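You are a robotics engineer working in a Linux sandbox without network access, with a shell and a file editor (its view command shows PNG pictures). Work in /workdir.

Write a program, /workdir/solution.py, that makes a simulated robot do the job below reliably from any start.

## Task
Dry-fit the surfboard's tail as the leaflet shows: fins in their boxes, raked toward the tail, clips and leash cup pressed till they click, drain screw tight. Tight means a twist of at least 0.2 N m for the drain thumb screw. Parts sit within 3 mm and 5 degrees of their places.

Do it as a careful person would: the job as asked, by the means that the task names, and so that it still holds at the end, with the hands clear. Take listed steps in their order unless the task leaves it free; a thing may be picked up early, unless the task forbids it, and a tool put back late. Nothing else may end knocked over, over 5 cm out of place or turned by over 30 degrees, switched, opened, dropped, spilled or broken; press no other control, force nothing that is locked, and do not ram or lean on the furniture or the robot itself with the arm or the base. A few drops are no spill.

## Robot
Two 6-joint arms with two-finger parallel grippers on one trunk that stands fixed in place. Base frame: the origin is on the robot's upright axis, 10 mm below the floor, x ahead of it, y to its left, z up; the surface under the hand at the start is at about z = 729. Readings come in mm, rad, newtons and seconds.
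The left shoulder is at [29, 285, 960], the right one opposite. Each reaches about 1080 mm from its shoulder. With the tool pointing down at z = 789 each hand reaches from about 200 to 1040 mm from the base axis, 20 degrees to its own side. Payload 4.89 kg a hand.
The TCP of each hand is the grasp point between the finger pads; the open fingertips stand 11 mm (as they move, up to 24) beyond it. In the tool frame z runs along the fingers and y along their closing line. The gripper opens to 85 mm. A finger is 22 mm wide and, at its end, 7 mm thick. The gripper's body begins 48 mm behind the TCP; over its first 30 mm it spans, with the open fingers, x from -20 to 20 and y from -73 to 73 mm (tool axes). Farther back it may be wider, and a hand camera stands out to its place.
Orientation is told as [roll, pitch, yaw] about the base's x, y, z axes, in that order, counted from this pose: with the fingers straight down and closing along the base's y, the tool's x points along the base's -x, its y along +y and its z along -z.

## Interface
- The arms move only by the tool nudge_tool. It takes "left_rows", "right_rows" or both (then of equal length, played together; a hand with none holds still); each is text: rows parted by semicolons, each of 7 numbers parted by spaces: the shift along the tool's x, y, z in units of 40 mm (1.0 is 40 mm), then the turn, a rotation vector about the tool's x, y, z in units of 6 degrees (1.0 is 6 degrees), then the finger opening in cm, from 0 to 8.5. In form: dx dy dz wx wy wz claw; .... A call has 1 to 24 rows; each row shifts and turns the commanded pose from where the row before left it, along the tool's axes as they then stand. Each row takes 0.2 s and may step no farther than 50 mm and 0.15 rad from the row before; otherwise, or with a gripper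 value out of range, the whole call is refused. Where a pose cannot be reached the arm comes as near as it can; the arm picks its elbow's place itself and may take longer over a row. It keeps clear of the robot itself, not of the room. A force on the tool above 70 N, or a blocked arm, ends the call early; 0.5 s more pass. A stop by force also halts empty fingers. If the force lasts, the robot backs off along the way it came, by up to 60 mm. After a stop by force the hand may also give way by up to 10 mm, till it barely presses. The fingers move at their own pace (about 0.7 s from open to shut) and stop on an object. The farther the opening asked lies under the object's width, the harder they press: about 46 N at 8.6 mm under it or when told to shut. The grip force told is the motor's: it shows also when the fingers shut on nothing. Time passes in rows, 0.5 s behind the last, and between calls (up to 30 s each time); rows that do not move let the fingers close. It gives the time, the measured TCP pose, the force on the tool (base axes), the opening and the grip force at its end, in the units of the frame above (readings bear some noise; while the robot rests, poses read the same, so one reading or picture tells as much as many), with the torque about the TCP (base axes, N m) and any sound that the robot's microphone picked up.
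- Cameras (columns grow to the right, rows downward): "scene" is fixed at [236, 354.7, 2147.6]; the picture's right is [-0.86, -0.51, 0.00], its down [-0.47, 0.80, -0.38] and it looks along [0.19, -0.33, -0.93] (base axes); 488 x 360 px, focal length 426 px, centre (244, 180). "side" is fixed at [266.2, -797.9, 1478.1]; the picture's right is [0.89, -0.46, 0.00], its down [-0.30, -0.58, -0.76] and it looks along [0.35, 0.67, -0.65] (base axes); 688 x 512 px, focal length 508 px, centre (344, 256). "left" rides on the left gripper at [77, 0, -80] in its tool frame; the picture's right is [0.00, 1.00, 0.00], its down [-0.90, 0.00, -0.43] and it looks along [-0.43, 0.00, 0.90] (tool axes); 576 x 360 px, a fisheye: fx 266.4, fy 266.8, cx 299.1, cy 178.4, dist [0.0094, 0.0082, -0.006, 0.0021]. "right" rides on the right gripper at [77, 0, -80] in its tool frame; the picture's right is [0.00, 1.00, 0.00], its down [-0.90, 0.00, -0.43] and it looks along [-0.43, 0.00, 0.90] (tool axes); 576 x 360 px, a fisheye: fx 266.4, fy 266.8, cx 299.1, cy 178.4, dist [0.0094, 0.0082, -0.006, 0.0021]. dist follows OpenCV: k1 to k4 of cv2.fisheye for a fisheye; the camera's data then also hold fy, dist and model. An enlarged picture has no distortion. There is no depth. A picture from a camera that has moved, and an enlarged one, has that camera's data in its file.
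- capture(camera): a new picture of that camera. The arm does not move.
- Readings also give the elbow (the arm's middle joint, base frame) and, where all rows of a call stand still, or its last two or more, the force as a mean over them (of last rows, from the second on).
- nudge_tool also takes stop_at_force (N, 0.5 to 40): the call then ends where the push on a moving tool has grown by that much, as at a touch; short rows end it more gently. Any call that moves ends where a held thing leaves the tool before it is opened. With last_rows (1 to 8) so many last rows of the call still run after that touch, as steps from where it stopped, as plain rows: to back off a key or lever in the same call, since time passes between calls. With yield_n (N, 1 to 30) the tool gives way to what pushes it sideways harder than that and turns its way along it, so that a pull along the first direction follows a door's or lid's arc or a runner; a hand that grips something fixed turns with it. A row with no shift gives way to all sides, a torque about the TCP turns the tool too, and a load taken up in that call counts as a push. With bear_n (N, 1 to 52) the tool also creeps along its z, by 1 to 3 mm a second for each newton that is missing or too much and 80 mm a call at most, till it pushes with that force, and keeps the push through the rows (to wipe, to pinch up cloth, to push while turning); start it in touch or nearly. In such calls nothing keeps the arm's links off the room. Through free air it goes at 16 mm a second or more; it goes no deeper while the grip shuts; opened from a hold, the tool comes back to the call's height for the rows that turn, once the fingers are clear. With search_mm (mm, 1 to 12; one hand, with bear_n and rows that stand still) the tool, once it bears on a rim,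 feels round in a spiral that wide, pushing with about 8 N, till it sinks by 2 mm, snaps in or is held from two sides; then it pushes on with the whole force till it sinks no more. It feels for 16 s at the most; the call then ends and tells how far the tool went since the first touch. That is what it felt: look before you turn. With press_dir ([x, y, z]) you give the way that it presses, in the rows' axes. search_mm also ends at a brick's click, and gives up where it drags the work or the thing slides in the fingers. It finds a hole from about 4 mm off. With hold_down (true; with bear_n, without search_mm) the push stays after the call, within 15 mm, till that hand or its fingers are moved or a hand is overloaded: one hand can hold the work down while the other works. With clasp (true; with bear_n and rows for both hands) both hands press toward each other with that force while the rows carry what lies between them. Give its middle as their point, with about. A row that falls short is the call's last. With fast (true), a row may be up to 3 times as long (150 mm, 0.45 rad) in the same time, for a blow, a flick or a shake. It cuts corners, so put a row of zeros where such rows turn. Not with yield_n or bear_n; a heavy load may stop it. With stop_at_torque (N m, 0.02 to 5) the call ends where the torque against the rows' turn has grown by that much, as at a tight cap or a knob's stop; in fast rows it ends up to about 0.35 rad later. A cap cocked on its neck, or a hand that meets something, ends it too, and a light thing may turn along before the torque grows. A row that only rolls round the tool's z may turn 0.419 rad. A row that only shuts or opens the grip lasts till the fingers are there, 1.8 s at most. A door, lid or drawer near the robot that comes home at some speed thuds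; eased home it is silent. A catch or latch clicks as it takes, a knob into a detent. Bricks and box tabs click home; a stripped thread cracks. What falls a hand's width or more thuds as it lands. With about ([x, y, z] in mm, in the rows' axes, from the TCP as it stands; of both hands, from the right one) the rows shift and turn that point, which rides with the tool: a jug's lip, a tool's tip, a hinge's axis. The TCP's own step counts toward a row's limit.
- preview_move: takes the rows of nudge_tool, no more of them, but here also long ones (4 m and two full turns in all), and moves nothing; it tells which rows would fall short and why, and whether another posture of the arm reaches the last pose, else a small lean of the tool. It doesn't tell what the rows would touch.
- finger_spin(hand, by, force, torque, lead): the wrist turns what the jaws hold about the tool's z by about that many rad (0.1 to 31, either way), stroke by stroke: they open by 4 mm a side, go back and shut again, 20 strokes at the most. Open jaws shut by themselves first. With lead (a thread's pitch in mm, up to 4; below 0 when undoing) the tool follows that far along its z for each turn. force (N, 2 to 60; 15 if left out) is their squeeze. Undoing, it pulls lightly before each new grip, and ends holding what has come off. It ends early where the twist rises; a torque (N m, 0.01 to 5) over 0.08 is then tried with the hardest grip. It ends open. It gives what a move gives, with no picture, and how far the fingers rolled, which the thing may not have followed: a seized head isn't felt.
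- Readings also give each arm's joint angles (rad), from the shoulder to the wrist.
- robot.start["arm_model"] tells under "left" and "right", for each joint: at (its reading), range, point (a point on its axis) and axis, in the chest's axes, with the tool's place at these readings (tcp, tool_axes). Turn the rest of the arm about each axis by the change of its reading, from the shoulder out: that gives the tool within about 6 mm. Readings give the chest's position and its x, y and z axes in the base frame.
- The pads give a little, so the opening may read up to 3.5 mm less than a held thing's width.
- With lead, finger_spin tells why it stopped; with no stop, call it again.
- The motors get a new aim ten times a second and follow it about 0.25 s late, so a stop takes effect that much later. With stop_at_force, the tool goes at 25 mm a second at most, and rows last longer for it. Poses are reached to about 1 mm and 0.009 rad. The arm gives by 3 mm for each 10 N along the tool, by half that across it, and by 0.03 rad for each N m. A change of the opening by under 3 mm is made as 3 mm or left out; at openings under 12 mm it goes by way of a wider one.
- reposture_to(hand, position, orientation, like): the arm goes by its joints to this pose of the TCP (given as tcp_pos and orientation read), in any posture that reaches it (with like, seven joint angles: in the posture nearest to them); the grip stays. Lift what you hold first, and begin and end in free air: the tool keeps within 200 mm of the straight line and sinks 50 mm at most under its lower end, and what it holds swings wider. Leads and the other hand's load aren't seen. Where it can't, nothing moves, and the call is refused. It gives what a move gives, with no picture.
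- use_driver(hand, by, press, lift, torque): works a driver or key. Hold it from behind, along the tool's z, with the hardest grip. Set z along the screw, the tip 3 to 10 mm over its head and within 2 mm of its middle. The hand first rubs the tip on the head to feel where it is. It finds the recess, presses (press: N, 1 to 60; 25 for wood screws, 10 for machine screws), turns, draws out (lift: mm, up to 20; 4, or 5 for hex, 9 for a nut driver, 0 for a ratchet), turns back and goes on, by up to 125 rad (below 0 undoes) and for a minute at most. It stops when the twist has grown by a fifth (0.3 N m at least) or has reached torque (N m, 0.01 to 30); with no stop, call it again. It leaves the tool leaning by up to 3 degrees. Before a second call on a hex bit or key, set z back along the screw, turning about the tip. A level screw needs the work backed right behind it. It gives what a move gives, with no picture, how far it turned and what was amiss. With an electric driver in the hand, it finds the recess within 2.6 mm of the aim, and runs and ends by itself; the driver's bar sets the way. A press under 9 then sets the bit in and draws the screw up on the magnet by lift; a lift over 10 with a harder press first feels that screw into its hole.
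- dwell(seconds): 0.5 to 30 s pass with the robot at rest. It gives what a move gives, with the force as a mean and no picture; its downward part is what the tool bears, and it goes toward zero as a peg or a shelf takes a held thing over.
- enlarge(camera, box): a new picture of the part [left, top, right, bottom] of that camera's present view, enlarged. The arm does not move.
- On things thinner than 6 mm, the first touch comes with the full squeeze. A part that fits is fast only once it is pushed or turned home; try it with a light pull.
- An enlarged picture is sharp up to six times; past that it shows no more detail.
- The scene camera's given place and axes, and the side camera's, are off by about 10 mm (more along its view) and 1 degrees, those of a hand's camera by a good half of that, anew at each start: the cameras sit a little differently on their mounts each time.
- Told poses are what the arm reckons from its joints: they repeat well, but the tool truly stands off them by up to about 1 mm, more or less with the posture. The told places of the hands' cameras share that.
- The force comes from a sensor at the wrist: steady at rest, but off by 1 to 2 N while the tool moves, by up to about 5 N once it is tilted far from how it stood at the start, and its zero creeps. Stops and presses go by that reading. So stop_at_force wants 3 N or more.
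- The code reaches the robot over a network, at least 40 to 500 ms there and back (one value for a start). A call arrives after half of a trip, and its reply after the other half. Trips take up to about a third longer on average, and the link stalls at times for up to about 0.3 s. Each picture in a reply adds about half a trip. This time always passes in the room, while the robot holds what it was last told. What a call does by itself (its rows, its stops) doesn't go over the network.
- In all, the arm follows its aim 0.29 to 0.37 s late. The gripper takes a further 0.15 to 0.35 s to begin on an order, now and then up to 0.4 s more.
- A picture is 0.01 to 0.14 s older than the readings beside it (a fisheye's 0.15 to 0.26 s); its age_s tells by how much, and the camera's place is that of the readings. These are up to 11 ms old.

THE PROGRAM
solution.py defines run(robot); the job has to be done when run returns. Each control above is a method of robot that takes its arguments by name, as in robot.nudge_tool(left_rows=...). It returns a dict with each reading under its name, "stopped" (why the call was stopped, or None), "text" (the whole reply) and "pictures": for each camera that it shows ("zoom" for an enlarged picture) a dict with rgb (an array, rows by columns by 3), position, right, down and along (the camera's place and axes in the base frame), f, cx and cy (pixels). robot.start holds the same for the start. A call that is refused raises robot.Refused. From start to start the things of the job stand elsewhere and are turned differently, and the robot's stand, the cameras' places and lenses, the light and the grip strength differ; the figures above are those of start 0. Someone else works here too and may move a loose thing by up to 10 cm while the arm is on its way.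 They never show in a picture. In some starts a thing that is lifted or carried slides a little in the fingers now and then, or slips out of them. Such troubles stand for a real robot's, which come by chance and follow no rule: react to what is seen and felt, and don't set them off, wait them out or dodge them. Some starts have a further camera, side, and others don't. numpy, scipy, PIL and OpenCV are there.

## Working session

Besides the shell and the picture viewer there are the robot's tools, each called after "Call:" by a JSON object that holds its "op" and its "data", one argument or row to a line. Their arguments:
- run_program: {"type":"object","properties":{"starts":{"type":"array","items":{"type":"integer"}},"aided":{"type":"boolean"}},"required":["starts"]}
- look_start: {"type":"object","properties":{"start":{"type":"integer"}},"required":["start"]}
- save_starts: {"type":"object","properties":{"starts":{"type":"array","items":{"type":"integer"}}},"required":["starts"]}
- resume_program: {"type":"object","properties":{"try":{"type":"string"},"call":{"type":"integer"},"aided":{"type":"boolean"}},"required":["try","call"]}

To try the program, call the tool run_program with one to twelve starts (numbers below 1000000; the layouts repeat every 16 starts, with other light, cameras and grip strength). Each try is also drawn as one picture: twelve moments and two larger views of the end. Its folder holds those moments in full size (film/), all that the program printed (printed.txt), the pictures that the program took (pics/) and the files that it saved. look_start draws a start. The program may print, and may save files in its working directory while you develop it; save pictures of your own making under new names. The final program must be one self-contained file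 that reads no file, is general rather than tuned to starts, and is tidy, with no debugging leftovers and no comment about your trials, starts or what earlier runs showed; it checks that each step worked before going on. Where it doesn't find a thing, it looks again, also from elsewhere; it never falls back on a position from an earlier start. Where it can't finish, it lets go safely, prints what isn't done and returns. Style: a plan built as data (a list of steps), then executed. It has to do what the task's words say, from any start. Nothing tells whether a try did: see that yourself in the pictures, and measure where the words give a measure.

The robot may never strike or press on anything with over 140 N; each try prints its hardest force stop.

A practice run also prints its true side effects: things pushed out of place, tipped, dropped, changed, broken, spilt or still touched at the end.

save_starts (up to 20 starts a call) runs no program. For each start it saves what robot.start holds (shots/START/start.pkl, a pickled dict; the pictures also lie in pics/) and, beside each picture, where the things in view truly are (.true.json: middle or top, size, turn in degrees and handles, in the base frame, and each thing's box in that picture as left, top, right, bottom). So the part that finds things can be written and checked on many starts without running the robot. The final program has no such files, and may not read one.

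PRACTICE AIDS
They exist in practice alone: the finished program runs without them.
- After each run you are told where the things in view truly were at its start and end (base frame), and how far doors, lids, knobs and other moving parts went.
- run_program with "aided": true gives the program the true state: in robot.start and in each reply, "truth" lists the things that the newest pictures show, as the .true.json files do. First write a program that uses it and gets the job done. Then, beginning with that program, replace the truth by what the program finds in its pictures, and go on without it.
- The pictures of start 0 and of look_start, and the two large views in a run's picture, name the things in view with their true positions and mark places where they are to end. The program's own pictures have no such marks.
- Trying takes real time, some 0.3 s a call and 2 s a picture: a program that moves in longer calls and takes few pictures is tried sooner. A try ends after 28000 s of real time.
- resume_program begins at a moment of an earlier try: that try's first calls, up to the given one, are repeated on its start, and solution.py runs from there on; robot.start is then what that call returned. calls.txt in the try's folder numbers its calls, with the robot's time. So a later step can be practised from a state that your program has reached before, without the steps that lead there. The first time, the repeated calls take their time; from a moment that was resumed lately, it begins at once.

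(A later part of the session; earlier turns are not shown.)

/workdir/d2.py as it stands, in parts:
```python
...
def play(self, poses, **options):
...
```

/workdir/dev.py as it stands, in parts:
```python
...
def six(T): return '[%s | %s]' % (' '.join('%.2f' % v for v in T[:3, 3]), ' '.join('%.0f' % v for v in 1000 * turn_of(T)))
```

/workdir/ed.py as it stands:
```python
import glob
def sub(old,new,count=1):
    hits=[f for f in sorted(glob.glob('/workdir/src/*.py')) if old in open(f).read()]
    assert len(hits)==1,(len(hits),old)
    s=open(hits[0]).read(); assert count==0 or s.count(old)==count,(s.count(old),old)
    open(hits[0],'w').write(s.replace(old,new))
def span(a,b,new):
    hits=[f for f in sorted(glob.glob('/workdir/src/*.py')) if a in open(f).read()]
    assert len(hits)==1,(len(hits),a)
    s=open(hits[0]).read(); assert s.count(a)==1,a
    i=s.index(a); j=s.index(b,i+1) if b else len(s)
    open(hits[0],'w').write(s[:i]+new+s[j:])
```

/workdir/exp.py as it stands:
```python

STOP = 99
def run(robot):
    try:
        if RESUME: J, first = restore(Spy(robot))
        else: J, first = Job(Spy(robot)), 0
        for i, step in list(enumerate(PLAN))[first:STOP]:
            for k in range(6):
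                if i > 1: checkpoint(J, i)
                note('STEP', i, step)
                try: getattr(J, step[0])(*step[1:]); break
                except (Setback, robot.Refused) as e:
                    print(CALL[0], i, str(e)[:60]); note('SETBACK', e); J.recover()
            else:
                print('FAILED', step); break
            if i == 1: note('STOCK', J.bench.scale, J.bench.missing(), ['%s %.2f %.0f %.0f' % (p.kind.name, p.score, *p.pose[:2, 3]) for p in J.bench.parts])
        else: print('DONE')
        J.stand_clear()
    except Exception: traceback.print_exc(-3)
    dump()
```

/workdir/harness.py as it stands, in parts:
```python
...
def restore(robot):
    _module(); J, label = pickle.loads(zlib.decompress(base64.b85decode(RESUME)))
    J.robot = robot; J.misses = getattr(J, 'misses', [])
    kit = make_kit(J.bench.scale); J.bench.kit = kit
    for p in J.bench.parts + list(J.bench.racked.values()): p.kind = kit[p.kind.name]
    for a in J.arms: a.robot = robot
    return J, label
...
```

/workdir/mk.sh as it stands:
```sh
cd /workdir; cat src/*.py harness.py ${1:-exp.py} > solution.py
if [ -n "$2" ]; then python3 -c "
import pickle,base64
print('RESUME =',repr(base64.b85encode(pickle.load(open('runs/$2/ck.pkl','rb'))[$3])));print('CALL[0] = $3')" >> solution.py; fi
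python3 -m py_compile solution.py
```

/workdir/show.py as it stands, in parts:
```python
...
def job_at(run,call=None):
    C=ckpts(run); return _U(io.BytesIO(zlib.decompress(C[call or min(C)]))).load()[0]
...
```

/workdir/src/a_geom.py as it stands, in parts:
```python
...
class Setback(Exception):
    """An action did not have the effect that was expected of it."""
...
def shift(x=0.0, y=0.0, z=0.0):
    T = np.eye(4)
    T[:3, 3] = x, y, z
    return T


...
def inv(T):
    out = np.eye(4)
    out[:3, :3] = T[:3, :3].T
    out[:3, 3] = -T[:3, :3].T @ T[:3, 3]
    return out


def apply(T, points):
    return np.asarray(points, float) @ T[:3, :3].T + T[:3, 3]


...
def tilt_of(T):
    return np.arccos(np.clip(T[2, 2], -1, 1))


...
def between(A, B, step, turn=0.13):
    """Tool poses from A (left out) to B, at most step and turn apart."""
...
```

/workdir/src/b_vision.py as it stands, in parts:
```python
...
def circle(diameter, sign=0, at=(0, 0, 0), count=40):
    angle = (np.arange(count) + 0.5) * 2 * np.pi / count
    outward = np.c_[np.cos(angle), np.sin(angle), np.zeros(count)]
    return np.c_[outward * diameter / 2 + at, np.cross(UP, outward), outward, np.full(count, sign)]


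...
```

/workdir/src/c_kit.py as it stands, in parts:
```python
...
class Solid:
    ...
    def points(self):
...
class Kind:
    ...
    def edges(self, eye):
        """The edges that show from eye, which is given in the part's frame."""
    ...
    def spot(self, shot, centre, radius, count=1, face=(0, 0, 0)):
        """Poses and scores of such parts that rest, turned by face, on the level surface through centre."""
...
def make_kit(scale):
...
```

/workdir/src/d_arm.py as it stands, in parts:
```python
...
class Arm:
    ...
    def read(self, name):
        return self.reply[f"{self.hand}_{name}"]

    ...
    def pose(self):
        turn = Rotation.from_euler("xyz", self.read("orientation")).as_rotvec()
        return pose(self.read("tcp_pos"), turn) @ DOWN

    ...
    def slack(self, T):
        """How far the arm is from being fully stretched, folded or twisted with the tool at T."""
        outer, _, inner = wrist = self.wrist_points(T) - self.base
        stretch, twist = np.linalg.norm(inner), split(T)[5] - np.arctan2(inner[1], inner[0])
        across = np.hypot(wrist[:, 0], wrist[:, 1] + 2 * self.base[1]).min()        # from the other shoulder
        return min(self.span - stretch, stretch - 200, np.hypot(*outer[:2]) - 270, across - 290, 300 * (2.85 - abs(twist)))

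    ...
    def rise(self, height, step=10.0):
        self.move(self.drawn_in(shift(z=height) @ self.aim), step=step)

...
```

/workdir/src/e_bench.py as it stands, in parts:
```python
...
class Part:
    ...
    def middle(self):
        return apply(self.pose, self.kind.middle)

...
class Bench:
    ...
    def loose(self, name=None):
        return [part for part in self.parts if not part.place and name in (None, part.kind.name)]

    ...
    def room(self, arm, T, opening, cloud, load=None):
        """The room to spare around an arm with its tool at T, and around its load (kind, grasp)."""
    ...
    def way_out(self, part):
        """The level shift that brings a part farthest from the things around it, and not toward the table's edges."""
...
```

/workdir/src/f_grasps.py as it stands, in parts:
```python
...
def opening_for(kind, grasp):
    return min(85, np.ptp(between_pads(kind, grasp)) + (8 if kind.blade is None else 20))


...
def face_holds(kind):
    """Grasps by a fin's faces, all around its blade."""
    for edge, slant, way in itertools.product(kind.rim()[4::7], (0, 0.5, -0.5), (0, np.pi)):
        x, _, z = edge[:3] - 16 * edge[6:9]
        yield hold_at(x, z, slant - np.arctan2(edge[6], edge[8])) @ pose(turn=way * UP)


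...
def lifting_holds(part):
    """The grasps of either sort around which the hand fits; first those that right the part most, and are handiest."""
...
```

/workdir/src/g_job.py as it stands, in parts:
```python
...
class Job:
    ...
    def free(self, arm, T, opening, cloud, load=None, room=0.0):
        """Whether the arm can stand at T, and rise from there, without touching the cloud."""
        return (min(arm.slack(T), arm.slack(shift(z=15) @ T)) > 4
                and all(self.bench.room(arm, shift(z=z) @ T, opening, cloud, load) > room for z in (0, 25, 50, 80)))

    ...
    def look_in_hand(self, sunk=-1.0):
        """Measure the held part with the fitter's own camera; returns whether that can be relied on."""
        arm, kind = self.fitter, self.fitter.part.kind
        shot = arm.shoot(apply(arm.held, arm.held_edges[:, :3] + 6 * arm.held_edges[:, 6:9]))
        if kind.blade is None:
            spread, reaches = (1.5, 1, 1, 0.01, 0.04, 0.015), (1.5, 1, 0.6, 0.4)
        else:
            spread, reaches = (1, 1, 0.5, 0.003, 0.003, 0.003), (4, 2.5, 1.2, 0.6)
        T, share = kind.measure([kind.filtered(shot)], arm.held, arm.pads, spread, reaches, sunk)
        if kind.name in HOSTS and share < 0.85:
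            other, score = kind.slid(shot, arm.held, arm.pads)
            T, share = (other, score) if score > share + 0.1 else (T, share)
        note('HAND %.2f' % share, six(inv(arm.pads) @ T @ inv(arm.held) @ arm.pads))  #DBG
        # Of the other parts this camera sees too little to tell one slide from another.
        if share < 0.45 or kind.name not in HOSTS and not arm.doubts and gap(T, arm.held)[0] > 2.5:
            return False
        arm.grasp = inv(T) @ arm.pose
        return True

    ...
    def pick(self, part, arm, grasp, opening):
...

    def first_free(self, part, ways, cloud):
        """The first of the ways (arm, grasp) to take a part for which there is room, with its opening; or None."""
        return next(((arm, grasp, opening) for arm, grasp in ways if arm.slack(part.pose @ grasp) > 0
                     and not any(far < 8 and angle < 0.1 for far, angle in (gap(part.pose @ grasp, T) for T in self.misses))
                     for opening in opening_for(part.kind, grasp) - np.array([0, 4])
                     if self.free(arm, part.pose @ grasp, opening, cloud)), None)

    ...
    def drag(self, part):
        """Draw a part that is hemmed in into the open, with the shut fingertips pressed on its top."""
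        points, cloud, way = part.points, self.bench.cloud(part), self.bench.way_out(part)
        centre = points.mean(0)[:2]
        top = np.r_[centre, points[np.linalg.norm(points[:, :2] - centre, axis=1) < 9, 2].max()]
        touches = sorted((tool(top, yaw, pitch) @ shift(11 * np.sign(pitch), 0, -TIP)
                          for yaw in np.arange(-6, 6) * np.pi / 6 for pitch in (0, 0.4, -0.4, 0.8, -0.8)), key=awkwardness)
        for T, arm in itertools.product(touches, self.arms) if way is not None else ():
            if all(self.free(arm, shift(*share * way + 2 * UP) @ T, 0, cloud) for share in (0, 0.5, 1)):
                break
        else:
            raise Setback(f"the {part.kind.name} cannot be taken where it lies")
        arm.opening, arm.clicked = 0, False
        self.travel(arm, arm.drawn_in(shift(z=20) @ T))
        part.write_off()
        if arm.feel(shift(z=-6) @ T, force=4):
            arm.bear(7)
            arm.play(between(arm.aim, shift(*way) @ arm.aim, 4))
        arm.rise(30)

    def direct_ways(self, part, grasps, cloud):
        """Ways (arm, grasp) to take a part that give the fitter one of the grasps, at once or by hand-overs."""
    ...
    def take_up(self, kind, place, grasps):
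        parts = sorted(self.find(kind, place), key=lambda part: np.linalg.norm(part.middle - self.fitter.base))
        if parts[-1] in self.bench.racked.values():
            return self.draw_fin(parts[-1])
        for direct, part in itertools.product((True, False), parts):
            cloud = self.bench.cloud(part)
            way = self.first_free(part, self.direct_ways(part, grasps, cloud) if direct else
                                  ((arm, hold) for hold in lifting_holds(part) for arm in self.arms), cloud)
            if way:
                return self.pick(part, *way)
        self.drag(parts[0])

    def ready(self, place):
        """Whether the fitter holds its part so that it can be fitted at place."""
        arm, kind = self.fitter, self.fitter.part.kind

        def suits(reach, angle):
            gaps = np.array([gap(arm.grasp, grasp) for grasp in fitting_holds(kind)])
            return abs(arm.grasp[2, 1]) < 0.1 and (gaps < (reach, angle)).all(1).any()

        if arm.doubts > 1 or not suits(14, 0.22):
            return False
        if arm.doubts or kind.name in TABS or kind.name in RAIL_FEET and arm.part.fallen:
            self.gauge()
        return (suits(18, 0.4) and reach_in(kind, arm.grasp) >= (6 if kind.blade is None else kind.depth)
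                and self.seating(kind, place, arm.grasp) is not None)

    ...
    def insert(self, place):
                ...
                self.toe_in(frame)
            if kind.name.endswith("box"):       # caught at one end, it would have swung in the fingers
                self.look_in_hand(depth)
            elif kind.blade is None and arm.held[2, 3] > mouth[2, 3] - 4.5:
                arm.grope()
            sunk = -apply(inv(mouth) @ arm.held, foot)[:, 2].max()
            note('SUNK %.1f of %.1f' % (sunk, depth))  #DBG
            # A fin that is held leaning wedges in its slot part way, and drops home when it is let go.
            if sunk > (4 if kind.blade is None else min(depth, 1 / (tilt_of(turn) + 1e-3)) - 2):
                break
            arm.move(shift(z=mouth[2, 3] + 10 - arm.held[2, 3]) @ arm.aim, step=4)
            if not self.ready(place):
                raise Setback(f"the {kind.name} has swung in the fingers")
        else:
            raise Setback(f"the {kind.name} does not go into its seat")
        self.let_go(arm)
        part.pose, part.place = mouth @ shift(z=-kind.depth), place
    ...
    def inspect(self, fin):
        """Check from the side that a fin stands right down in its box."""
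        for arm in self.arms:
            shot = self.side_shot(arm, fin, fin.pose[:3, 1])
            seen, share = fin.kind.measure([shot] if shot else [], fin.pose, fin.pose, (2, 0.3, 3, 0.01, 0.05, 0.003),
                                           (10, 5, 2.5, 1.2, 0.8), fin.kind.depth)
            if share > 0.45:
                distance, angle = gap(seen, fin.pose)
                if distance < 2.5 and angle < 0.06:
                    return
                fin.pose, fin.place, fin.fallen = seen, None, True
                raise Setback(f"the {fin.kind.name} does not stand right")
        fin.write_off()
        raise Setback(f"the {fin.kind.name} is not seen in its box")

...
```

View /workdir/v/m.png

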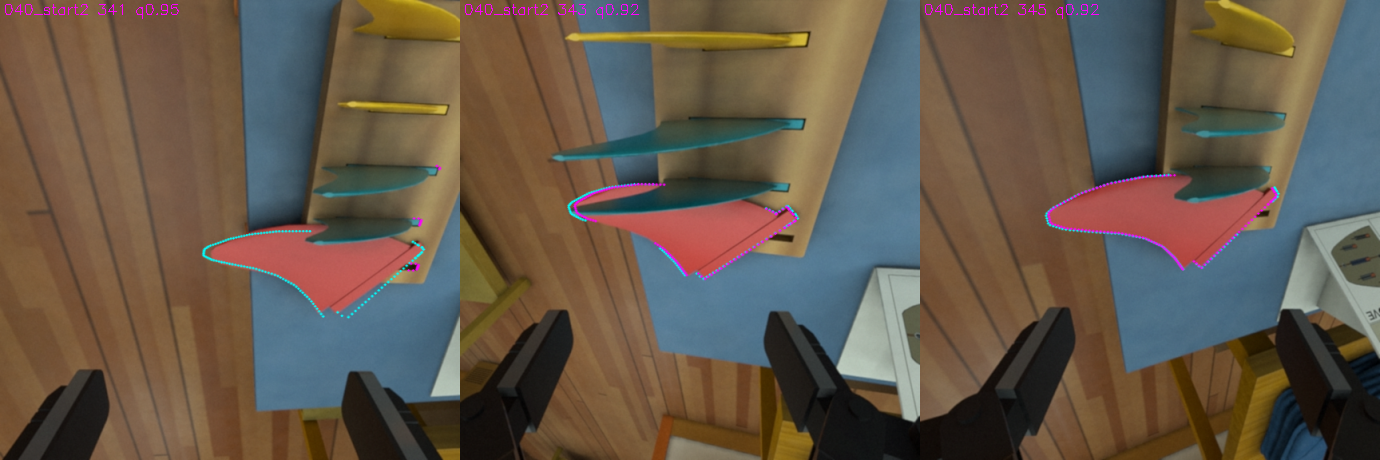

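```bash
cd /workdir && cat src/e_bench.py src/f_grasps.py
```

```text
# --------------------------------------------------------------- the bench

WELL_SEEN = 0.7
MIDWAY = (700, -150)            # where both hands reach well
LOOKOUTS = lattice((-760, -150, 0), (160, 210, 0), 230)     # in the board's frame


@dataclass(eq=False)
class Part:
    kind: Kind
    pose: np.ndarray                # where it was last seen or let go
    score: float = 1.0              # how well it was seen; 0 when it has gone missing
    place: str = None               # where on the board it has been fitted
    fallen: bool = False            # whether it may lie on any of its faces

    @property
    def middle(self):
        return apply(self.pose, self.kind.middle)

    @property
    def points(self):
        return apply(self.pose, self.kind.points)

    def distance(self, points):
        return distances(apply(inv(self.pose), points), np.array([(self.kind.low, self.kind.high)]))[0]

    def write_off(self):
        self.score, self.place, self.fallen = 0, None, True


class Bench:
    """What is known of the things on the table."""

    def __init__(self, board, scale):
        self.board, self.scale = board, scale
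        self.table = board[2, 3] - BOARD_HEIGHT * scale
        self.kit = make_kit(scale)
        self.parts = [Part(self.kit[name], board, 0) for name in STOCK if name not in TABS for _ in range(STOCK[name])]
        self.racked = {y: Part(self.kit[name], None) for y, name in RACK_SLOTS.items()}
        x, y, z = lattice((-190, -250, -30), (400, 250, 0), 10).T
        hull = np.c_[x, y * np.interp(x, *BOARD_OUTLINE.T) / 250, z][(z == 0) | (abs(y) == 250) | (x == -190)]
        self.furniture = {"board": apply(board, hull * scale)}
        self.spots = np.zeros((0, 3))           # places on the table where something could be set down

    def cloud(self, *without):
        """Points on everything that the arms have to keep clear of."""
        return np.vstack([*self.furniture.values(),
                          *(part.points for part in self.parts if part.score and part not in without)])

    def screen(self):
        """Points on the tall things, which may hide others."""
        fins = [part for part in self.parts if part.kind.blade is not None and part.score]
        return np.vstack([self.furniture["board"], *(fin.points[::2] for fin in fins)])

    def lookouts(self, focus):
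        """Points on the table from which to look around, from focus outward."""
        points = [focus, *apply(self.board, LOOKOUTS * self.scale)]
        return [np.r_[point[:2], self.table] for point in sorted(points, key=lambda p: np.linalg.norm(p - focus))]

    def search_views(self, focus):
        """Lookouts with slants: from the side, an upright fin shows its face and the board hides less."""
        views = itertools.product(self.lookouts(focus), (np.zeros(2), 0.6 * self.board[:2, 0], -0.6 * self.board[:2, 1]))
        return sorted(views, key=lambda view: np.linalg.norm((view[0] - focus)[:2]) * (1 + 2 * view[1].any()))

    def floor(self, point):
        """The height of the board's top where the point lies over the board, else that of the table."""
        x, y, z = apply(inv(self.board), point) / self.scale
        return self.board[2, 3] if abs(y) < np.interp(x, *BOARD_OUTLINE.T, left=0) and z > -30 else self.table

    def loose(self, name=None):
        return [part for part in self.parts if not part.place and name in (None, part.kind.name)]

    def missing(self):
        """The kinds of which some part that should stand as it came has not been seen well."""
        return [name for name, count in STOCK.items()
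                if sum(part.kind.name == name and (part.score > WELL_SEEN or part.fallen) for part in self.parts) < count]

    def take_stock(self, shot, centre):
        """Note the things around centre that stand as they came, on the table or in the rail."""
        sightings = [part for part in self.loose() if part.kind.blade is None and not part.fallen]
        self.parts = [part for part in self.parts if part not in sightings]
        for part in sightings:
            in_view = part.kind.name in HOSTS and shot.shows(part.points[::7]).all()
            if in_view and part.kind.measure([shot], part.pose, shift(*part.middle), LEVEL)[1] < 0.3:
                part.score = 0
        for kind in [self.kit[name] for name in self.missing() if name not in TABS]:
            foot = centre + RAIL_FEET.get(kind.name, 0) * self.scale * UP
            found = kind.spot(shot, foot, 230, STOCK[kind.name] + 2)
            sightings += [Part(kind, T, share) for T, share in found if share > 0.45]
        # The screw has nothing but its outline to go by, so the cup could pass for it.
        for part in sorted(sightings, key=lambda part: part.score * (-0.75 if part.kind.name == "screw" else -1)):
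            rivals = [other for other in self.parts if other.kind.blade is None and other.score and part.score]
            if (sum(other.kind is part.kind for other in self.parts) < STOCK[part.kind.name]
                    and all(other.distance(np.vstack([part.points, part.middle])) > -2 for other in rivals)):
                self.parts.append(part)
        self.fill_rack()

    def guesses(self, shot, centre, kind):
        """Where around centre a part of that kind may lie, any way up; the best first."""
        if kind.blade is not None:
            found = kind.spot_fins(shot)
        else:
            faces = [face for face in (*kind.faces, *PROPPED.get(kind.name, ())) if min(face) >= 0]
            found = [(T, share) for level, face in itertools.product((self.table, self.board[2, 3]), faces)
                     for T, share in kind.spot(shot, np.r_[centre[:2], level], 200, STOCK[kind.name] + 3, face)
                     if self.floor(apply(T, kind.middle)) == level]
        return sorted(filter(self.is_new, (Part(kind, *fit) for fit in found)), key=lambda guess: -guess.score)

    def is_new(self, sighting):
        """Whether a sighting is neither a part that is known nor sunk, other than upright, into what it lies on."""
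        sunk = self.floor(sighting.middle) - sighting.points[:, 2].min()
        return ((sunk < (4 if sighting.kind.body.round else 60) or tilt_of(sighting.pose) < 0.3)
                and all(part.distance([sighting.middle]) > (15 if part.kind is sighting.kind and part.kind.name in TABS else 0)
                        for part in self.parts if part.score))

    def note_found(self, part, T, place):
        """Note where a lost part is; it may have dropped into its seat at place, or back into the rack."""
        kind, (rack,) = part.kind, self.loose("rack")
        part.pose, part.score, part.fallen = T, 1.0, True

        def stands_in(mouth):
            foot = inv(mouth) @ T
            turn = wrap(yaw_of(foot), np.pi if kind.blade is None else 2 * np.pi) * (kind.name not in UNKEYED)
            return np.hypot(*foot[:2, 3]) < 5 and foot[2, 3] < -4 and tilt_of(foot) < 0.25 and abs(turn) < 0.06

        mouth, _ = self.seat(kind, place)
        if stands_in(mouth):
            part.pose, part.place = mouth @ shift(z=-kind.depth), place
        for y, name in RACK_SLOTS.items():
            if name == kind.name and y not in self.racked and stands_in(rack.pose @ shift(0, y * self.scale, rack.kind.high[2])):
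                self.racked[y], part.fallen = part, False

    def note_rail(self):
        """The rail is where the screw and the clips stand."""
        tops = [apply(part.pose, lattice((-27, -27, 0), (27, 27, 0), 6) + part.kind.body.low[2] * UP)
                for part in self.loose() if part.kind.name in RAIL_FEET and part.score and not part.fallen]
        known = self.furniture.get("rail", np.zeros((1, 3)))
        if tops and max(np.linalg.norm(known - top.mean(0), axis=1).min() for top in tops) > 10:
            self.furniture["rail"] = np.vstack(tops)

    def note_table(self):
        """The table reaches at least as far as the things on it, and the leaflet is propped up behind the boxes."""
        boxes = np.vstack([part.points for part in self.parts if part.kind.name in HOSTS])
        back = apply(inv(self.board), boxes)[:, 1].min() - 25
        x, _, z = lattice((-430, 0, 0), (-150, 0, 280), 15).T
        hull = cv2.convexHull(self.cloud()[:, :2].astype(np.float32))
        floor = shift(z=self.table - self.board[2, 3]) @ self.board
        self.furniture["leaflet"] = apply(floor, np.c_[x, back - 0.58 * z, z])
        self.spots = np.array([spot for spot in apply(floor, lattice((-560, back, 0), (-100, 260, 0), 22))
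                               if cv2.pointPolygonTest(hull, spot[:2], True) > 35])

    def fitted(self, names, place):
        return next((part for part in self.parts if part.place == place and part.kind.name in names), None)

    def fill_rack(self):
        """Put the fins that have not been taken yet where the rack now stands."""
        rack, = self.loose("rack")
        for y, fin in self.racked.items() if rack.score else ():
            fin.pose = rack.pose @ shift(0, y * self.scale, rack.kind.high[2] - fin.kind.depth)
            if fin not in self.parts:
                self.parts.append(fin)

    def note_leans(self, shot):
        """See how far each fin leans in its slot."""
        leans = np.linspace(-0.2, 0.2, 21)
        for fin in self.racked.values():
            shares = np.array([fin.kind.colour_share(shot, fin.pose @ pose(turn=(lean, 0, 0))) for lean in leans])
            fin.pose = fin.pose @ pose(turn=(leans[shares > shares.max() - 0.02].mean(), 0, 0))
            note('RACK', '%.2f' % shares.max(), leans[shares > shares.max() - 0.02])  #DBG

    def unrack(self, fin):
        self.racked = {y: other for y, other in self.racked.items() if other is not fin}

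    def room(self, arm, T, opening, cloud, load=None):
        """The room to spare around an arm with its tool at T, and around its load (kind, grasp)."""
        blocks = hand_blocks(opening)
        blocks[0:8:2, 0, 1] = blocks[1:8:2, 1, 1] = 0       # nothing else may stand between the fingers either
        bottom = lowest(T, opening)
        near = cloud[cloud[:, 2] > bottom - 30]
        near = near[abs(near - T[:3, 3]).max(1) < 220]
        wrist = arm.wrist_points(T)
        links = np.vstack([wrist, np.linspace(wrist[2], arm.base, 12)[1:6]])
        high = cloud[cloud[:, 2] > links[:, 2].min() - 110]
        room = [*(distances(apply(inv(T), near), blocks) - HAND_MARGINS), bottom - self.table,
                np.linalg.norm(high[:, None] - links, axis=2).min(initial=1e3) - 80, links[:, 2].min() - self.table - 80]
        if load:
            kind, held = load[0], T @ inv(load[1])
            bottom = apply(held, kind.points)[:, 2].min()
            near = cloud[cloud[:, 2] > bottom - 30]
            room += [*distances(apply(inv(held), near), np.array([(kind.low, kind.high)])), bottom - self.table - 22]
        return min(room)

    def resting_places(self, part, grasp, over):
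        """Tool poses, like over but shifted and turned, that set a held part on the table; the most open first."""
        kind, things, places = part.kind, cKDTree(self.cloud(part)[:, :2]), []
        for yaw in np.arange(16) * np.pi / 8:
            T = pose(turn=yaw * UP) @ over
            outline = apply(T @ inv(grasp), kind.points[::len(kind.points) // 40])
            clear = things.query((self.spots[:, None] + outline)[..., :2], distance_upper_bound=60)[0].min(1)
            costs = 600 / np.clip(clear - 6, 1, 54) + np.linalg.norm(self.spots[:, :2] - MIDWAY, axis=1) / 50
            places += [(cost + awkwardness(T), shift(*spot) @ T)
                       for cost, spot in zip(costs[clear > 10], self.spots[clear > 10])]
        return [T for _, T in sorted(places, key=lambda place: place[0])[:1500]]

    def lanes(self, start, target):
        """Pairs of tool poses that lead from behind the tail, beside the keel, to a target over the board."""
        (behind, _, _), (x, y, _) = apply(inv(self.board), [start[:3, 3], target[:3, 3]])
        height = max(min(start[2, 3], target[2, 3]), self.table + 85) - self.board[2, 3]
        if behind < -200 < x:
            for turn in (0, np.pi / 2, -np.pi / 2):
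                stops = apply(self.board, [(-230, np.copysign(65, y), height), (x, np.copysign(65, y), height)])
                yield [upright(stop, turn) @ shift(*-target[:3, 3]) @ target for stop in stops]

    def exposure(self, way):
        """A measure of how long, how high and how near to the table's edges a way runs."""
        places = np.array([T[:3, 3] for T in way])
        risks = (places[:, 2] - TIP - self.table) * (1 + (apply(inv(self.board), places)[:, 1] / 150) ** 2)
        return np.linalg.norm(np.diff(places, axis=0), axis=1) @ risks[1:]

    def way_out(self, part):
        """The level shift that brings a part farthest from the things around it, and not toward the table's edges."""
        points, cloud = part.points[::3], self.cloud(part)
        around = cloud[(cloud[:, 2] > points[:, 2].min() + 2.5) & (abs(cloud - part.middle).max(1) < 300)]
        outline, overhang = cKDTree(points[:, :2]), 0.4 * np.clip(around[:, 2] - points[:, 2].max(), 0, 150)
        tightest = outline.query(around[:, :2])[0].min(initial=3) - 1
        best, way = -np.inf, None
        for direction in circle(2, count=24)[:, :3]:
            for length in range(10, 90, 10):
                gaps = outline.query((around - length * direction)[:, :2])[0]
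                if gaps.min(initial=3) < tightest:
                    break
                aside = abs(apply(inv(self.board), part.middle + length * direction)[1])
                merit = (gaps - overhang).min(initial=25) - max(0, aside - 150) - length / 20
                if merit > best:
                    best, way = merit, length * direction
        return way

    def seat(self, kind, place):
        """The pose of the opening that takes a part, and the edges by which it is seen."""
        x, y, size = np.multiply({**POCKETS, **HOLES}[place], self.scale)
        mouth = self.board @ shift(x, y)
        host = self.fitted(HOSTS, place)
        if kind.name in HOSTS:
            pocket = rectangle(size + 0.85, 30 * self.scale + 0.85, 1, corner=3.5)
            return mouth, pocket if place in POCKETS else circle(size + 0.55, 1)
        ahead = size / 2 - SOCKET * self.scale if kind.name == "clip" else 0.0
        edges = moved(shift(-ahead, 0, -host.kind.high[2]), host.kind.marks)
        mouth = mouth @ shift(ahead, 0, host.pose[2, 3] + host.kind.high[2] - mouth[2, 3])
        return mouth, edges[abs(edges[:, 0]) < 9] if kind.name == "clip" else edges


# ------------------------------------------------------------------ grasps
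# A grasp is the tool's pose in the frame of the part that it holds.

BITE = 10.0                     # how far the fingertips reach down a part's sides
PITCHES = (0, 0.17, -0.17, 0.35, -0.35, 0.52, -0.52)


def hold_at(x, z, pitch, turn=0.0, roll=0.0):
    """A grasp with the fingertips at x, z; without turn the camera is on the part's +x side."""
    return pose(turn=turn * UP) @ tool((x, 0, z), np.pi, pitch, roll) @ shift(z=-TIP)


def turns_of(kind):
    return np.arange(0, 2 * np.pi, np.pi / 4 if kind.name in UNKEYED else np.pi)


def between_pads(kind, grasp):
    """Where the part begins and ends along the closing line."""
    x, y, z = apply(inv(grasp), kind.points).T
    y = y[(abs(x) < 13) & (z < TIP + 1)]
    return (y.min(), y.max()) if len(y) else (0.0, 0.0)


def opening_for(kind, grasp):
    return min(85, np.ptp(between_pads(kind, grasp)) + (8 if kind.blade is None else 20))


def reach_in(kind, grasp):
    """How far a held part can go into its seat before the fingers would land."""
    return min(kind.depth, lowest(grasp, opening_for(kind, grasp) - 8) - 2)


def fitting_holds(kind):
    """The grasps with which a part can be put into its seat, the best first."""
    if kind.blade is not None:
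        x, z = 0.62 * kind.blade[0, 0] + 0.38 * kind.blade[-1, 0], 0.835 * kind.depth + 0.165 * kind.high[2]
        return [hold_at(x, z, pitch) for pitch in (-0.22, -0.35, -0.52)]
    return [hold_at(0, kind.high[2] - BITE + 8 * abs(np.sin(pitch)), pitch, turn)
            for pitch in PITCHES for turn in turns_of(kind)]


def tip_holds(kind):
    """Grasps near a fin's tip, which leave its root free for the other hand."""
    x, _, z = kind.blade[kind.blade[:, 2].argmax()] + (34, 0, -38)
    return [hold_at(x, z + higher, pitch) for pitch in (1.05, 0.87, 0.7, 0.52) for higher in (0, 6, 12)]


def pressing_holds(kind):
    """Tool poses whose lowest edge of the fingertips lies on the middle of the part's top."""
    return [hold_at(0, kind.high[2], pitch, turn) @ shift(x=11 * np.sign(pitch))
            for pitch in PITCHES for turn in turns_of(kind)]


def face_holds(kind):
    """Grasps by a fin's faces, all around its blade."""
    for edge, slant, way in itertools.product(kind.rim()[4::7], (0, 0.5, -0.5), (0, np.pi)):
        x, _, z = edge[:3] - 16 * edge[6:9]
        yield hold_at(x, z, slant - np.arctan2(edge[6], edge[8])) @ pose(turn=way * UP)


def fin_holds(kind):
    """Grasps on a fallen fin, by its faces or across the toe of its tab, each with a figure for how poorly it holds."""
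    yield from ((grasp, 0) for grasp in face_holds(kind))
    toe = shift(kind.body.high[0] - 8.5, 0, kind.depth / 2)
    for face, pitch, way in itertools.product(kind.faces[1:], (0, 0.15, -0.2, -0.4, -0.6), (0, np.pi)):
        yield toe @ pose(turn=face) @ hold_at(0, 0, pitch) @ pose((11, 0, 0), way * UP), 10 + 10 * abs(pitch)


def body_holds(part):
    """Grasps from above on a part as it lies, each with a figure for how poorly it holds."""
    body = part.kind.body
    spins = np.arange(-1, 3) * np.pi / 8 if body.round else (0,)
    for spin, face, turn in itertools.product(spins, part.kind.faces, np.arange(4) * np.pi / 2):
        frame = pose((body.low + body.high) / 2, spin * UP) @ pose(turn=face) @ pose(turn=turn * UP)
        length, width, height = abs(frame[:3, :3].T) @ (body.high - body.low)
        if tilt_of(part.pose @ frame) > 0.8 or width > 75:
            continue
        reach, places = min(height / 2, 12), int(max(0, length / 2 - 10) / 15)
        for place, pitch, roll, shallow in itertools.product(
                range(-places, places + 1), (0, 0.4, -0.4, 0.78, -0.78, 1.05, -1.05), (0, 0.15, -0.15, 0.3, -0.3), range(3)):
            grasp = frame @ hold_at(15 * place, height / 2 - reach, pitch, roll=roll) @ shift(z=reach * (0.3 - 0.4 * shallow))
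            yield grasp, abs(place) + 2 * shallow ** 2 * (1 + 10 * abs(roll))


def lifting_holds(part):
    """The grasps of either sort around which the hand fits; first those that right the part most, and are handiest."""
    kind, holds = part.kind, []
    for grasp, flaw in body_holds(part) if kind.blade is None else fin_holds(kind):
        grasp = grasp @ shift(y=np.mean(between_pads(kind, grasp)))
        palm = hand_blocks(np.ptp(between_pads(kind, grasp)))[4:]
        if (part.pose @ grasp)[2, 2] < -0.4 and distances(apply(inv(grasp), kind.points), palm).min() > 1:
            holds.append((stance(kind, grasp)[0], awkwardness(part.pose @ grasp) + flaw, grasp))
    return [grasp for *_, grasp in sorted(holds, key=lambda hold: hold[:2])]


def clears_floor(part, grasp):
    """Whether the hand comes from above and stays over the part's lowest point."""
    T = part.pose @ grasp
    return T[2, 2] < -0.4 and lowest(T, opening_for(part.kind, grasp)) > part.points[:, 2].min()


def righting_holds(part, rank):
    """Those of the lifting holds that lead to a face of better rank."""
    return [grasp for grasp in lifting_holds(part) if stance(part.kind, grasp)[0] < rank and clears_floor(part, grasp)]


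def stance(kind, grasp):
    """The rank of the best face on which a part that is held so can be set down, and the tool's pose for that."""
    square = pose(turn=kind.body.round * np.arctan2(grasp[0, 1], grasp[1, 1]) * UP) @ grasp
    for rank, face in enumerate(kind.faces):
        T = kind.resting(face) @ square
        steep = 0.8 if kind.name not in HOSTS and not rank else 0.45    # a narrow foot is only let go from above
        if T[2, 2] < -steep and abs(T[2, 1]) < 0.5 and lowest(T, opening_for(kind, grasp)) > 0:
            return rank, T
    return len(FACES), kind.resting(swing(grasp[:3, 2], -UP)) @ grasp


def awkwardness(T):
    """How far a tool pose is from hanging straight down with the camera toward the robot."""
    _, _, _, *lean, yaw = split(T)
    return 8 * np.hypot(*lean) + 30 * abs(T[2, 1]) + 2 * max(0, -T[2, 0]) + (yaw + 0.6) ** 2 / 5
```

```bash
cd /workdir && cat > t_x.py <<'E'
exec(open('show.py').read())
def note(*a): pass
J=job_at('040_start2',345); B=J.bench
part=[p for p in B.parts if p.kind.name=='keel'][0]
print(six(part.pose),part.middle,B.table,part.points[:,2].min(),part.points[:,2].max())
print('way',B.way_out(part))
cloud=B.cloud(part); arm=J.helper
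H=lifting_holds(part); print(len(H))
for g in H: T=part.pose@g; print(six(T),'%.0f'%arm.slack(T),'%.1f'%B.room(arm,T,opening_for(part.kind,g),cloud))
print('face')
for g in face_holds(part.kind):
    T=part.pose@g
    if arm.slack(T)>0: print(six(T),T[:3,2],'%.0f'%arm.slack(T),'%.1f'%B.room(arm,T,20,cloud))
for p in B.parts: print(p.kind.name,p.score,p.place,p.middle.round())
E
python3 t_x.py | cut -c1-130 | awk 'NR<20 || /rack|fin/'
```

```text
[1017.10 -240.78 759.37 | -731 -1801 1754] [ 981.15 -316.52  757.25] 727.7728885538695 755.3646268610473 762.7893507626637
way [ 30.61 -73.91   0.  ]
10
[968.44 -204.31 782.86 | 1168 2899 38] -3 -3.1
[968.44 -204.31 782.86 | -2891 1165 -24] -3 -3.1
[971.08 -206.91 784.25 | -1124 -2798 -122] -26 -6.2
[971.08 -206.91 784.25 | -2835 1139 190] -26 -6.2
[965.22 -201.11 780.18 | 1103 2725 -74] 25 -1.4
[965.22 -201.11 780.18 | 2851 -1154 310] 25 -1.4
[962.47 -198.33 776.64 | 1035 2548 -175] 47 -3.4
[962.47 -198.33 776.64 | 2743 -1115 580] 47 -3.4
[960.30 -196.07 772.40 | 966 2368 -265] 63 -5.3
[960.30 -196.07 772.40 | 2614 -1067 832] 63 -5.3
face
[960.27 -228.20 758.26 | 1371 891 938] [ 0.92 -0.38  0.02] 32 -153.1
[960.27 -228.20 758.26 | -966 1487 -1485] [ 0.92 -0.38  0.02] 32 -153.1
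[958.57 -239.95 758.02 | 1151 1261 1310] [0.99 0.11 0.02] 84 -155.8
[958.57 -239.95 758.02 | -1228 1121 -1131] [0.99 0.11 0.02] 84 -155.8
[953.28 -251.73 757.69 | 1320 992 1040] [ 0.97 -0.26  0.02] 64 -154.5
small fin 1.0 None [ 798. -281.  792.]
small fin 1.0 None [ 849. -282.  792.]
large fin 1.0 None [ 899. -283.  802.]
large fin 1.0 None [ 950. -284.  803.]
rack 0.849702206978117 None [ 900. -256.  741.]
```

```bash
cd /workdir && python3 - <<'E'
exec(open('/workdir/ed.py').read())
sub('''        self.spots = np.zeros((0, 3))           # places on the table where something could be set down
''','''        self.hull = None                        # the outline of what is known of the table
        self.spots = np.zeros((0, 3))           # places on it where something could be set down
''')
sub('''        hull = cv2.convexHull(self.cloud()[:, :2].astype(np.float32))
''','''        self.hull = cv2.convexHull(self.cloud()[:, :2].astype(np.float32))
''')
sub('''                               if cv2.pointPolygonTest(hull, spot[:2], True) > 35])
''','''                               if self.inland(spot) > 35])

    def inland(self, point):
        """How far a point is at least from the table's edges."""
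        return cv2.pointPolygonTest(self.hull, point[:2], True)
''')
sub('''                aside = abs(apply(inv(self.board), part.middle + length * direction)[1])
                merit = (gaps - overhang).min(initial=25) - max(0, aside - 150) - length / 20
''','''                inland = self.inland(part.middle + length * direction)
                merit = (gaps - overhang).min(initial=25) + min(inland, 60) - length / 20
''')
sub('''    def first_free(self, part, ways, cloud):''','''    def first_free(self, part, ways, cloud, room=0.0):''')
sub('''                     if self.free(arm, part.pose @ grasp, opening, cloud)), None)''','''                     if self.free(arm, part.pose @ grasp, opening, cloud, room=room)), None)''')
sub('''        """Draw a part that is hemmed in into the open, with the shut fingertips pressed on its top."""''','''        """Draw a part that is hemmed in into the open, with the shut fingertips on its top, if there is a way."""''')
sub('''        else:
            raise Setback(f"the {part.kind.name} cannot be taken where it lies")
''','''        else:
            return False
''')
sub('''            arm.play(between(arm.aim, shift(*way) @ arm.aim, 4))
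        arm.rise(30)
''','''            arm.play(between(arm.aim, shift(*way) @ arm.aim, 4))
        arm.rise(30)
        return True
''')
span('''        for direct, part in itertools.product((True, False), parts):''','''    def ready(''','''        for room in (0, -3, -6):        # at a pinch the fingers may brush past things
            for direct, part in itertools.product((True, False), parts):
                cloud = self.bench.cloud(part)
                way = self.first_free(part, self.direct_ways(part, grasps, cloud) if direct else
                                      ((arm, hold) for hold in lifting_holds(part) for arm in self.arms), cloud, room)
                if way:
                    return self.pick(part, *way)
            if not room and self.drag(parts[0]):
                return None
        raise Setback(f"the {kind.name} cannot be taken where it lies")

''')
sub('min(depth, 1 / (tilt_of(turn) + 1e-3)) - 2)','min(depth - 1.5, 1 / (tilt_of(turn) + 1e-3)) - 2)')
sub('if distance < 2.5 and angle < 0.06:','if distance < 3 and angle < 0.06:')
s=open('harness.py').read()
s=s.replace("    kit = make_kit(J.bench.scale)","    if not hasattr(J.bench, 'hull'): J.bench.hull = cv2.convexHull(np.vstack([J.bench.spots + d for d in 35 * circle(2)[:, :3]] + [J.bench.furniture['board'], J.bench.loose('rack')[0].points])[:, :2].astype(np.float32))\n    kit = make_kit(J.bench.scale)")
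open('harness.py','w').write(s)
E
cat > t_x.py <<'E'
exec(open('show.py').read())
def note(*a): pass
J=job_at('040_start2',345); B=J.bench
B.hull = cv2.convexHull(np.vstack([J.bench.spots + d for d in 35 * circle(2)[:, :3]] + [J.bench.furniture['board'], J.bench.loose('rack')[0].points])[:, :2].astype(np.float32))
part=[p for p in B.parts if p.kind.name=='keel'][0]
print('way',B.way_out(part),B.inland(part.middle))
E
python3 t_x.py; (cat exp.py; echo "STOP=11; snap_after('pick','drag')") > d2.py; sh mk.sh d2.py 040_start2 345
```

```text
way [10.44 79.32  0.  ] 13.630289778475905
```

Call:
{"op": "resume_program", "data": {
  "try": "040_start2",
  "call": 345
}}

```text
start 2: the program ran to its end; ended at 947 s after 63 calls; force stops 0; side effects: none; picture: runs/042_start2/film.png
truly, at the start (base frame, mm): long fin box middle [860.0, -38.0, 739.0], turned -90.0 degrees; keel fin middle [1000.0, -284.0, 820.0], turned 89.0 degrees; short fin box middle [716.0, 65.0, 739.0], turned -99.0 degrees; small side fin middle [799.0, -281.0, 792.0], turned 89.0 degrees; short fin box middle [980.0, 18.0, 739.0], turned -93.0 degrees; small side fin middle [849.0, -282.0, 792.0], turned 89.0 degrees; medium fin box middle [913.0, -15.0, 739.0], turned -88.0 degrees; large side fin middle [899.0, -284.0, 801.0], turned 89.0 degrees; medium fin box middle [804.0, -45.0, 739.0], turned -80.0 degrees; large side fin middle [949.0, -285.0, 801.0], turned 89.0 degrees; drain collar middle [592.0, 108.0, 739.0], turned -93.0 degrees; lock clip middle [639.0, -346.0, 749.0], turned -97.0 degrees; lock clip middle [645.0, -299.0, 749.0], turned -97.0 degrees; lock clip middle [651.0, -251.0, 749.0], turned -97.0 degrees; lock clip middle [658.0, -203.0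, 749.0], turned -97.0 degrees; lock clip middle [664.0, -156.0, 749.0], turned -97.0 degrees
truly, at the end (base frame, mm): long fin box middle [784.0, 313.0, 797.0], turned -85.0 degrees; keel fin middle [787.0, 286.0, 874.0], turned 95.0 degrees; short fin box middle [680.0, 290.0, 797.0], turned -85.0 degrees; small side fin middle [799.0, -281.0, 792.0], turned 89.0 degrees; short fin box middle [890.0, 307.0, 797.0], turned -85.0 degrees; small side fin middle [849.0, -282.0, 792.0], turned 89.0 degrees; medium fin box middle [931.0, 460.0, 797.0], turned -85.0 degrees; large side fin middle [899.0, -284.0, 801.0], turned 89.0 degrees; medium fin box middle [614.0, 434.0, 797.0], turned -86.0 degrees; large side fin middle [941.0, -284.0, 801.0], turned 89.0 degrees; drain collar middle [770.0, 485.0, 797.0], turned -82.0 degrees; lock clip middle [639.0, -346.0, 749.0], turned -97.0 degrees; lock clip middle [645.0, -299.0, 749.0], turned -97.0 degrees; lock clip middle [651.0, -251.0, 749.0], turned -97.0 degrees; lock clip middle [658.0, -203.0, 749.0], turned -97.0 degrees; lock clip middle [664.0, -156.0, 749.0], turned -97.0 degrees
DONE
```

```bash
cd /workdir && cp -r src bak/src_1900 && sh mk.sh
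```

```text
(no output)
```

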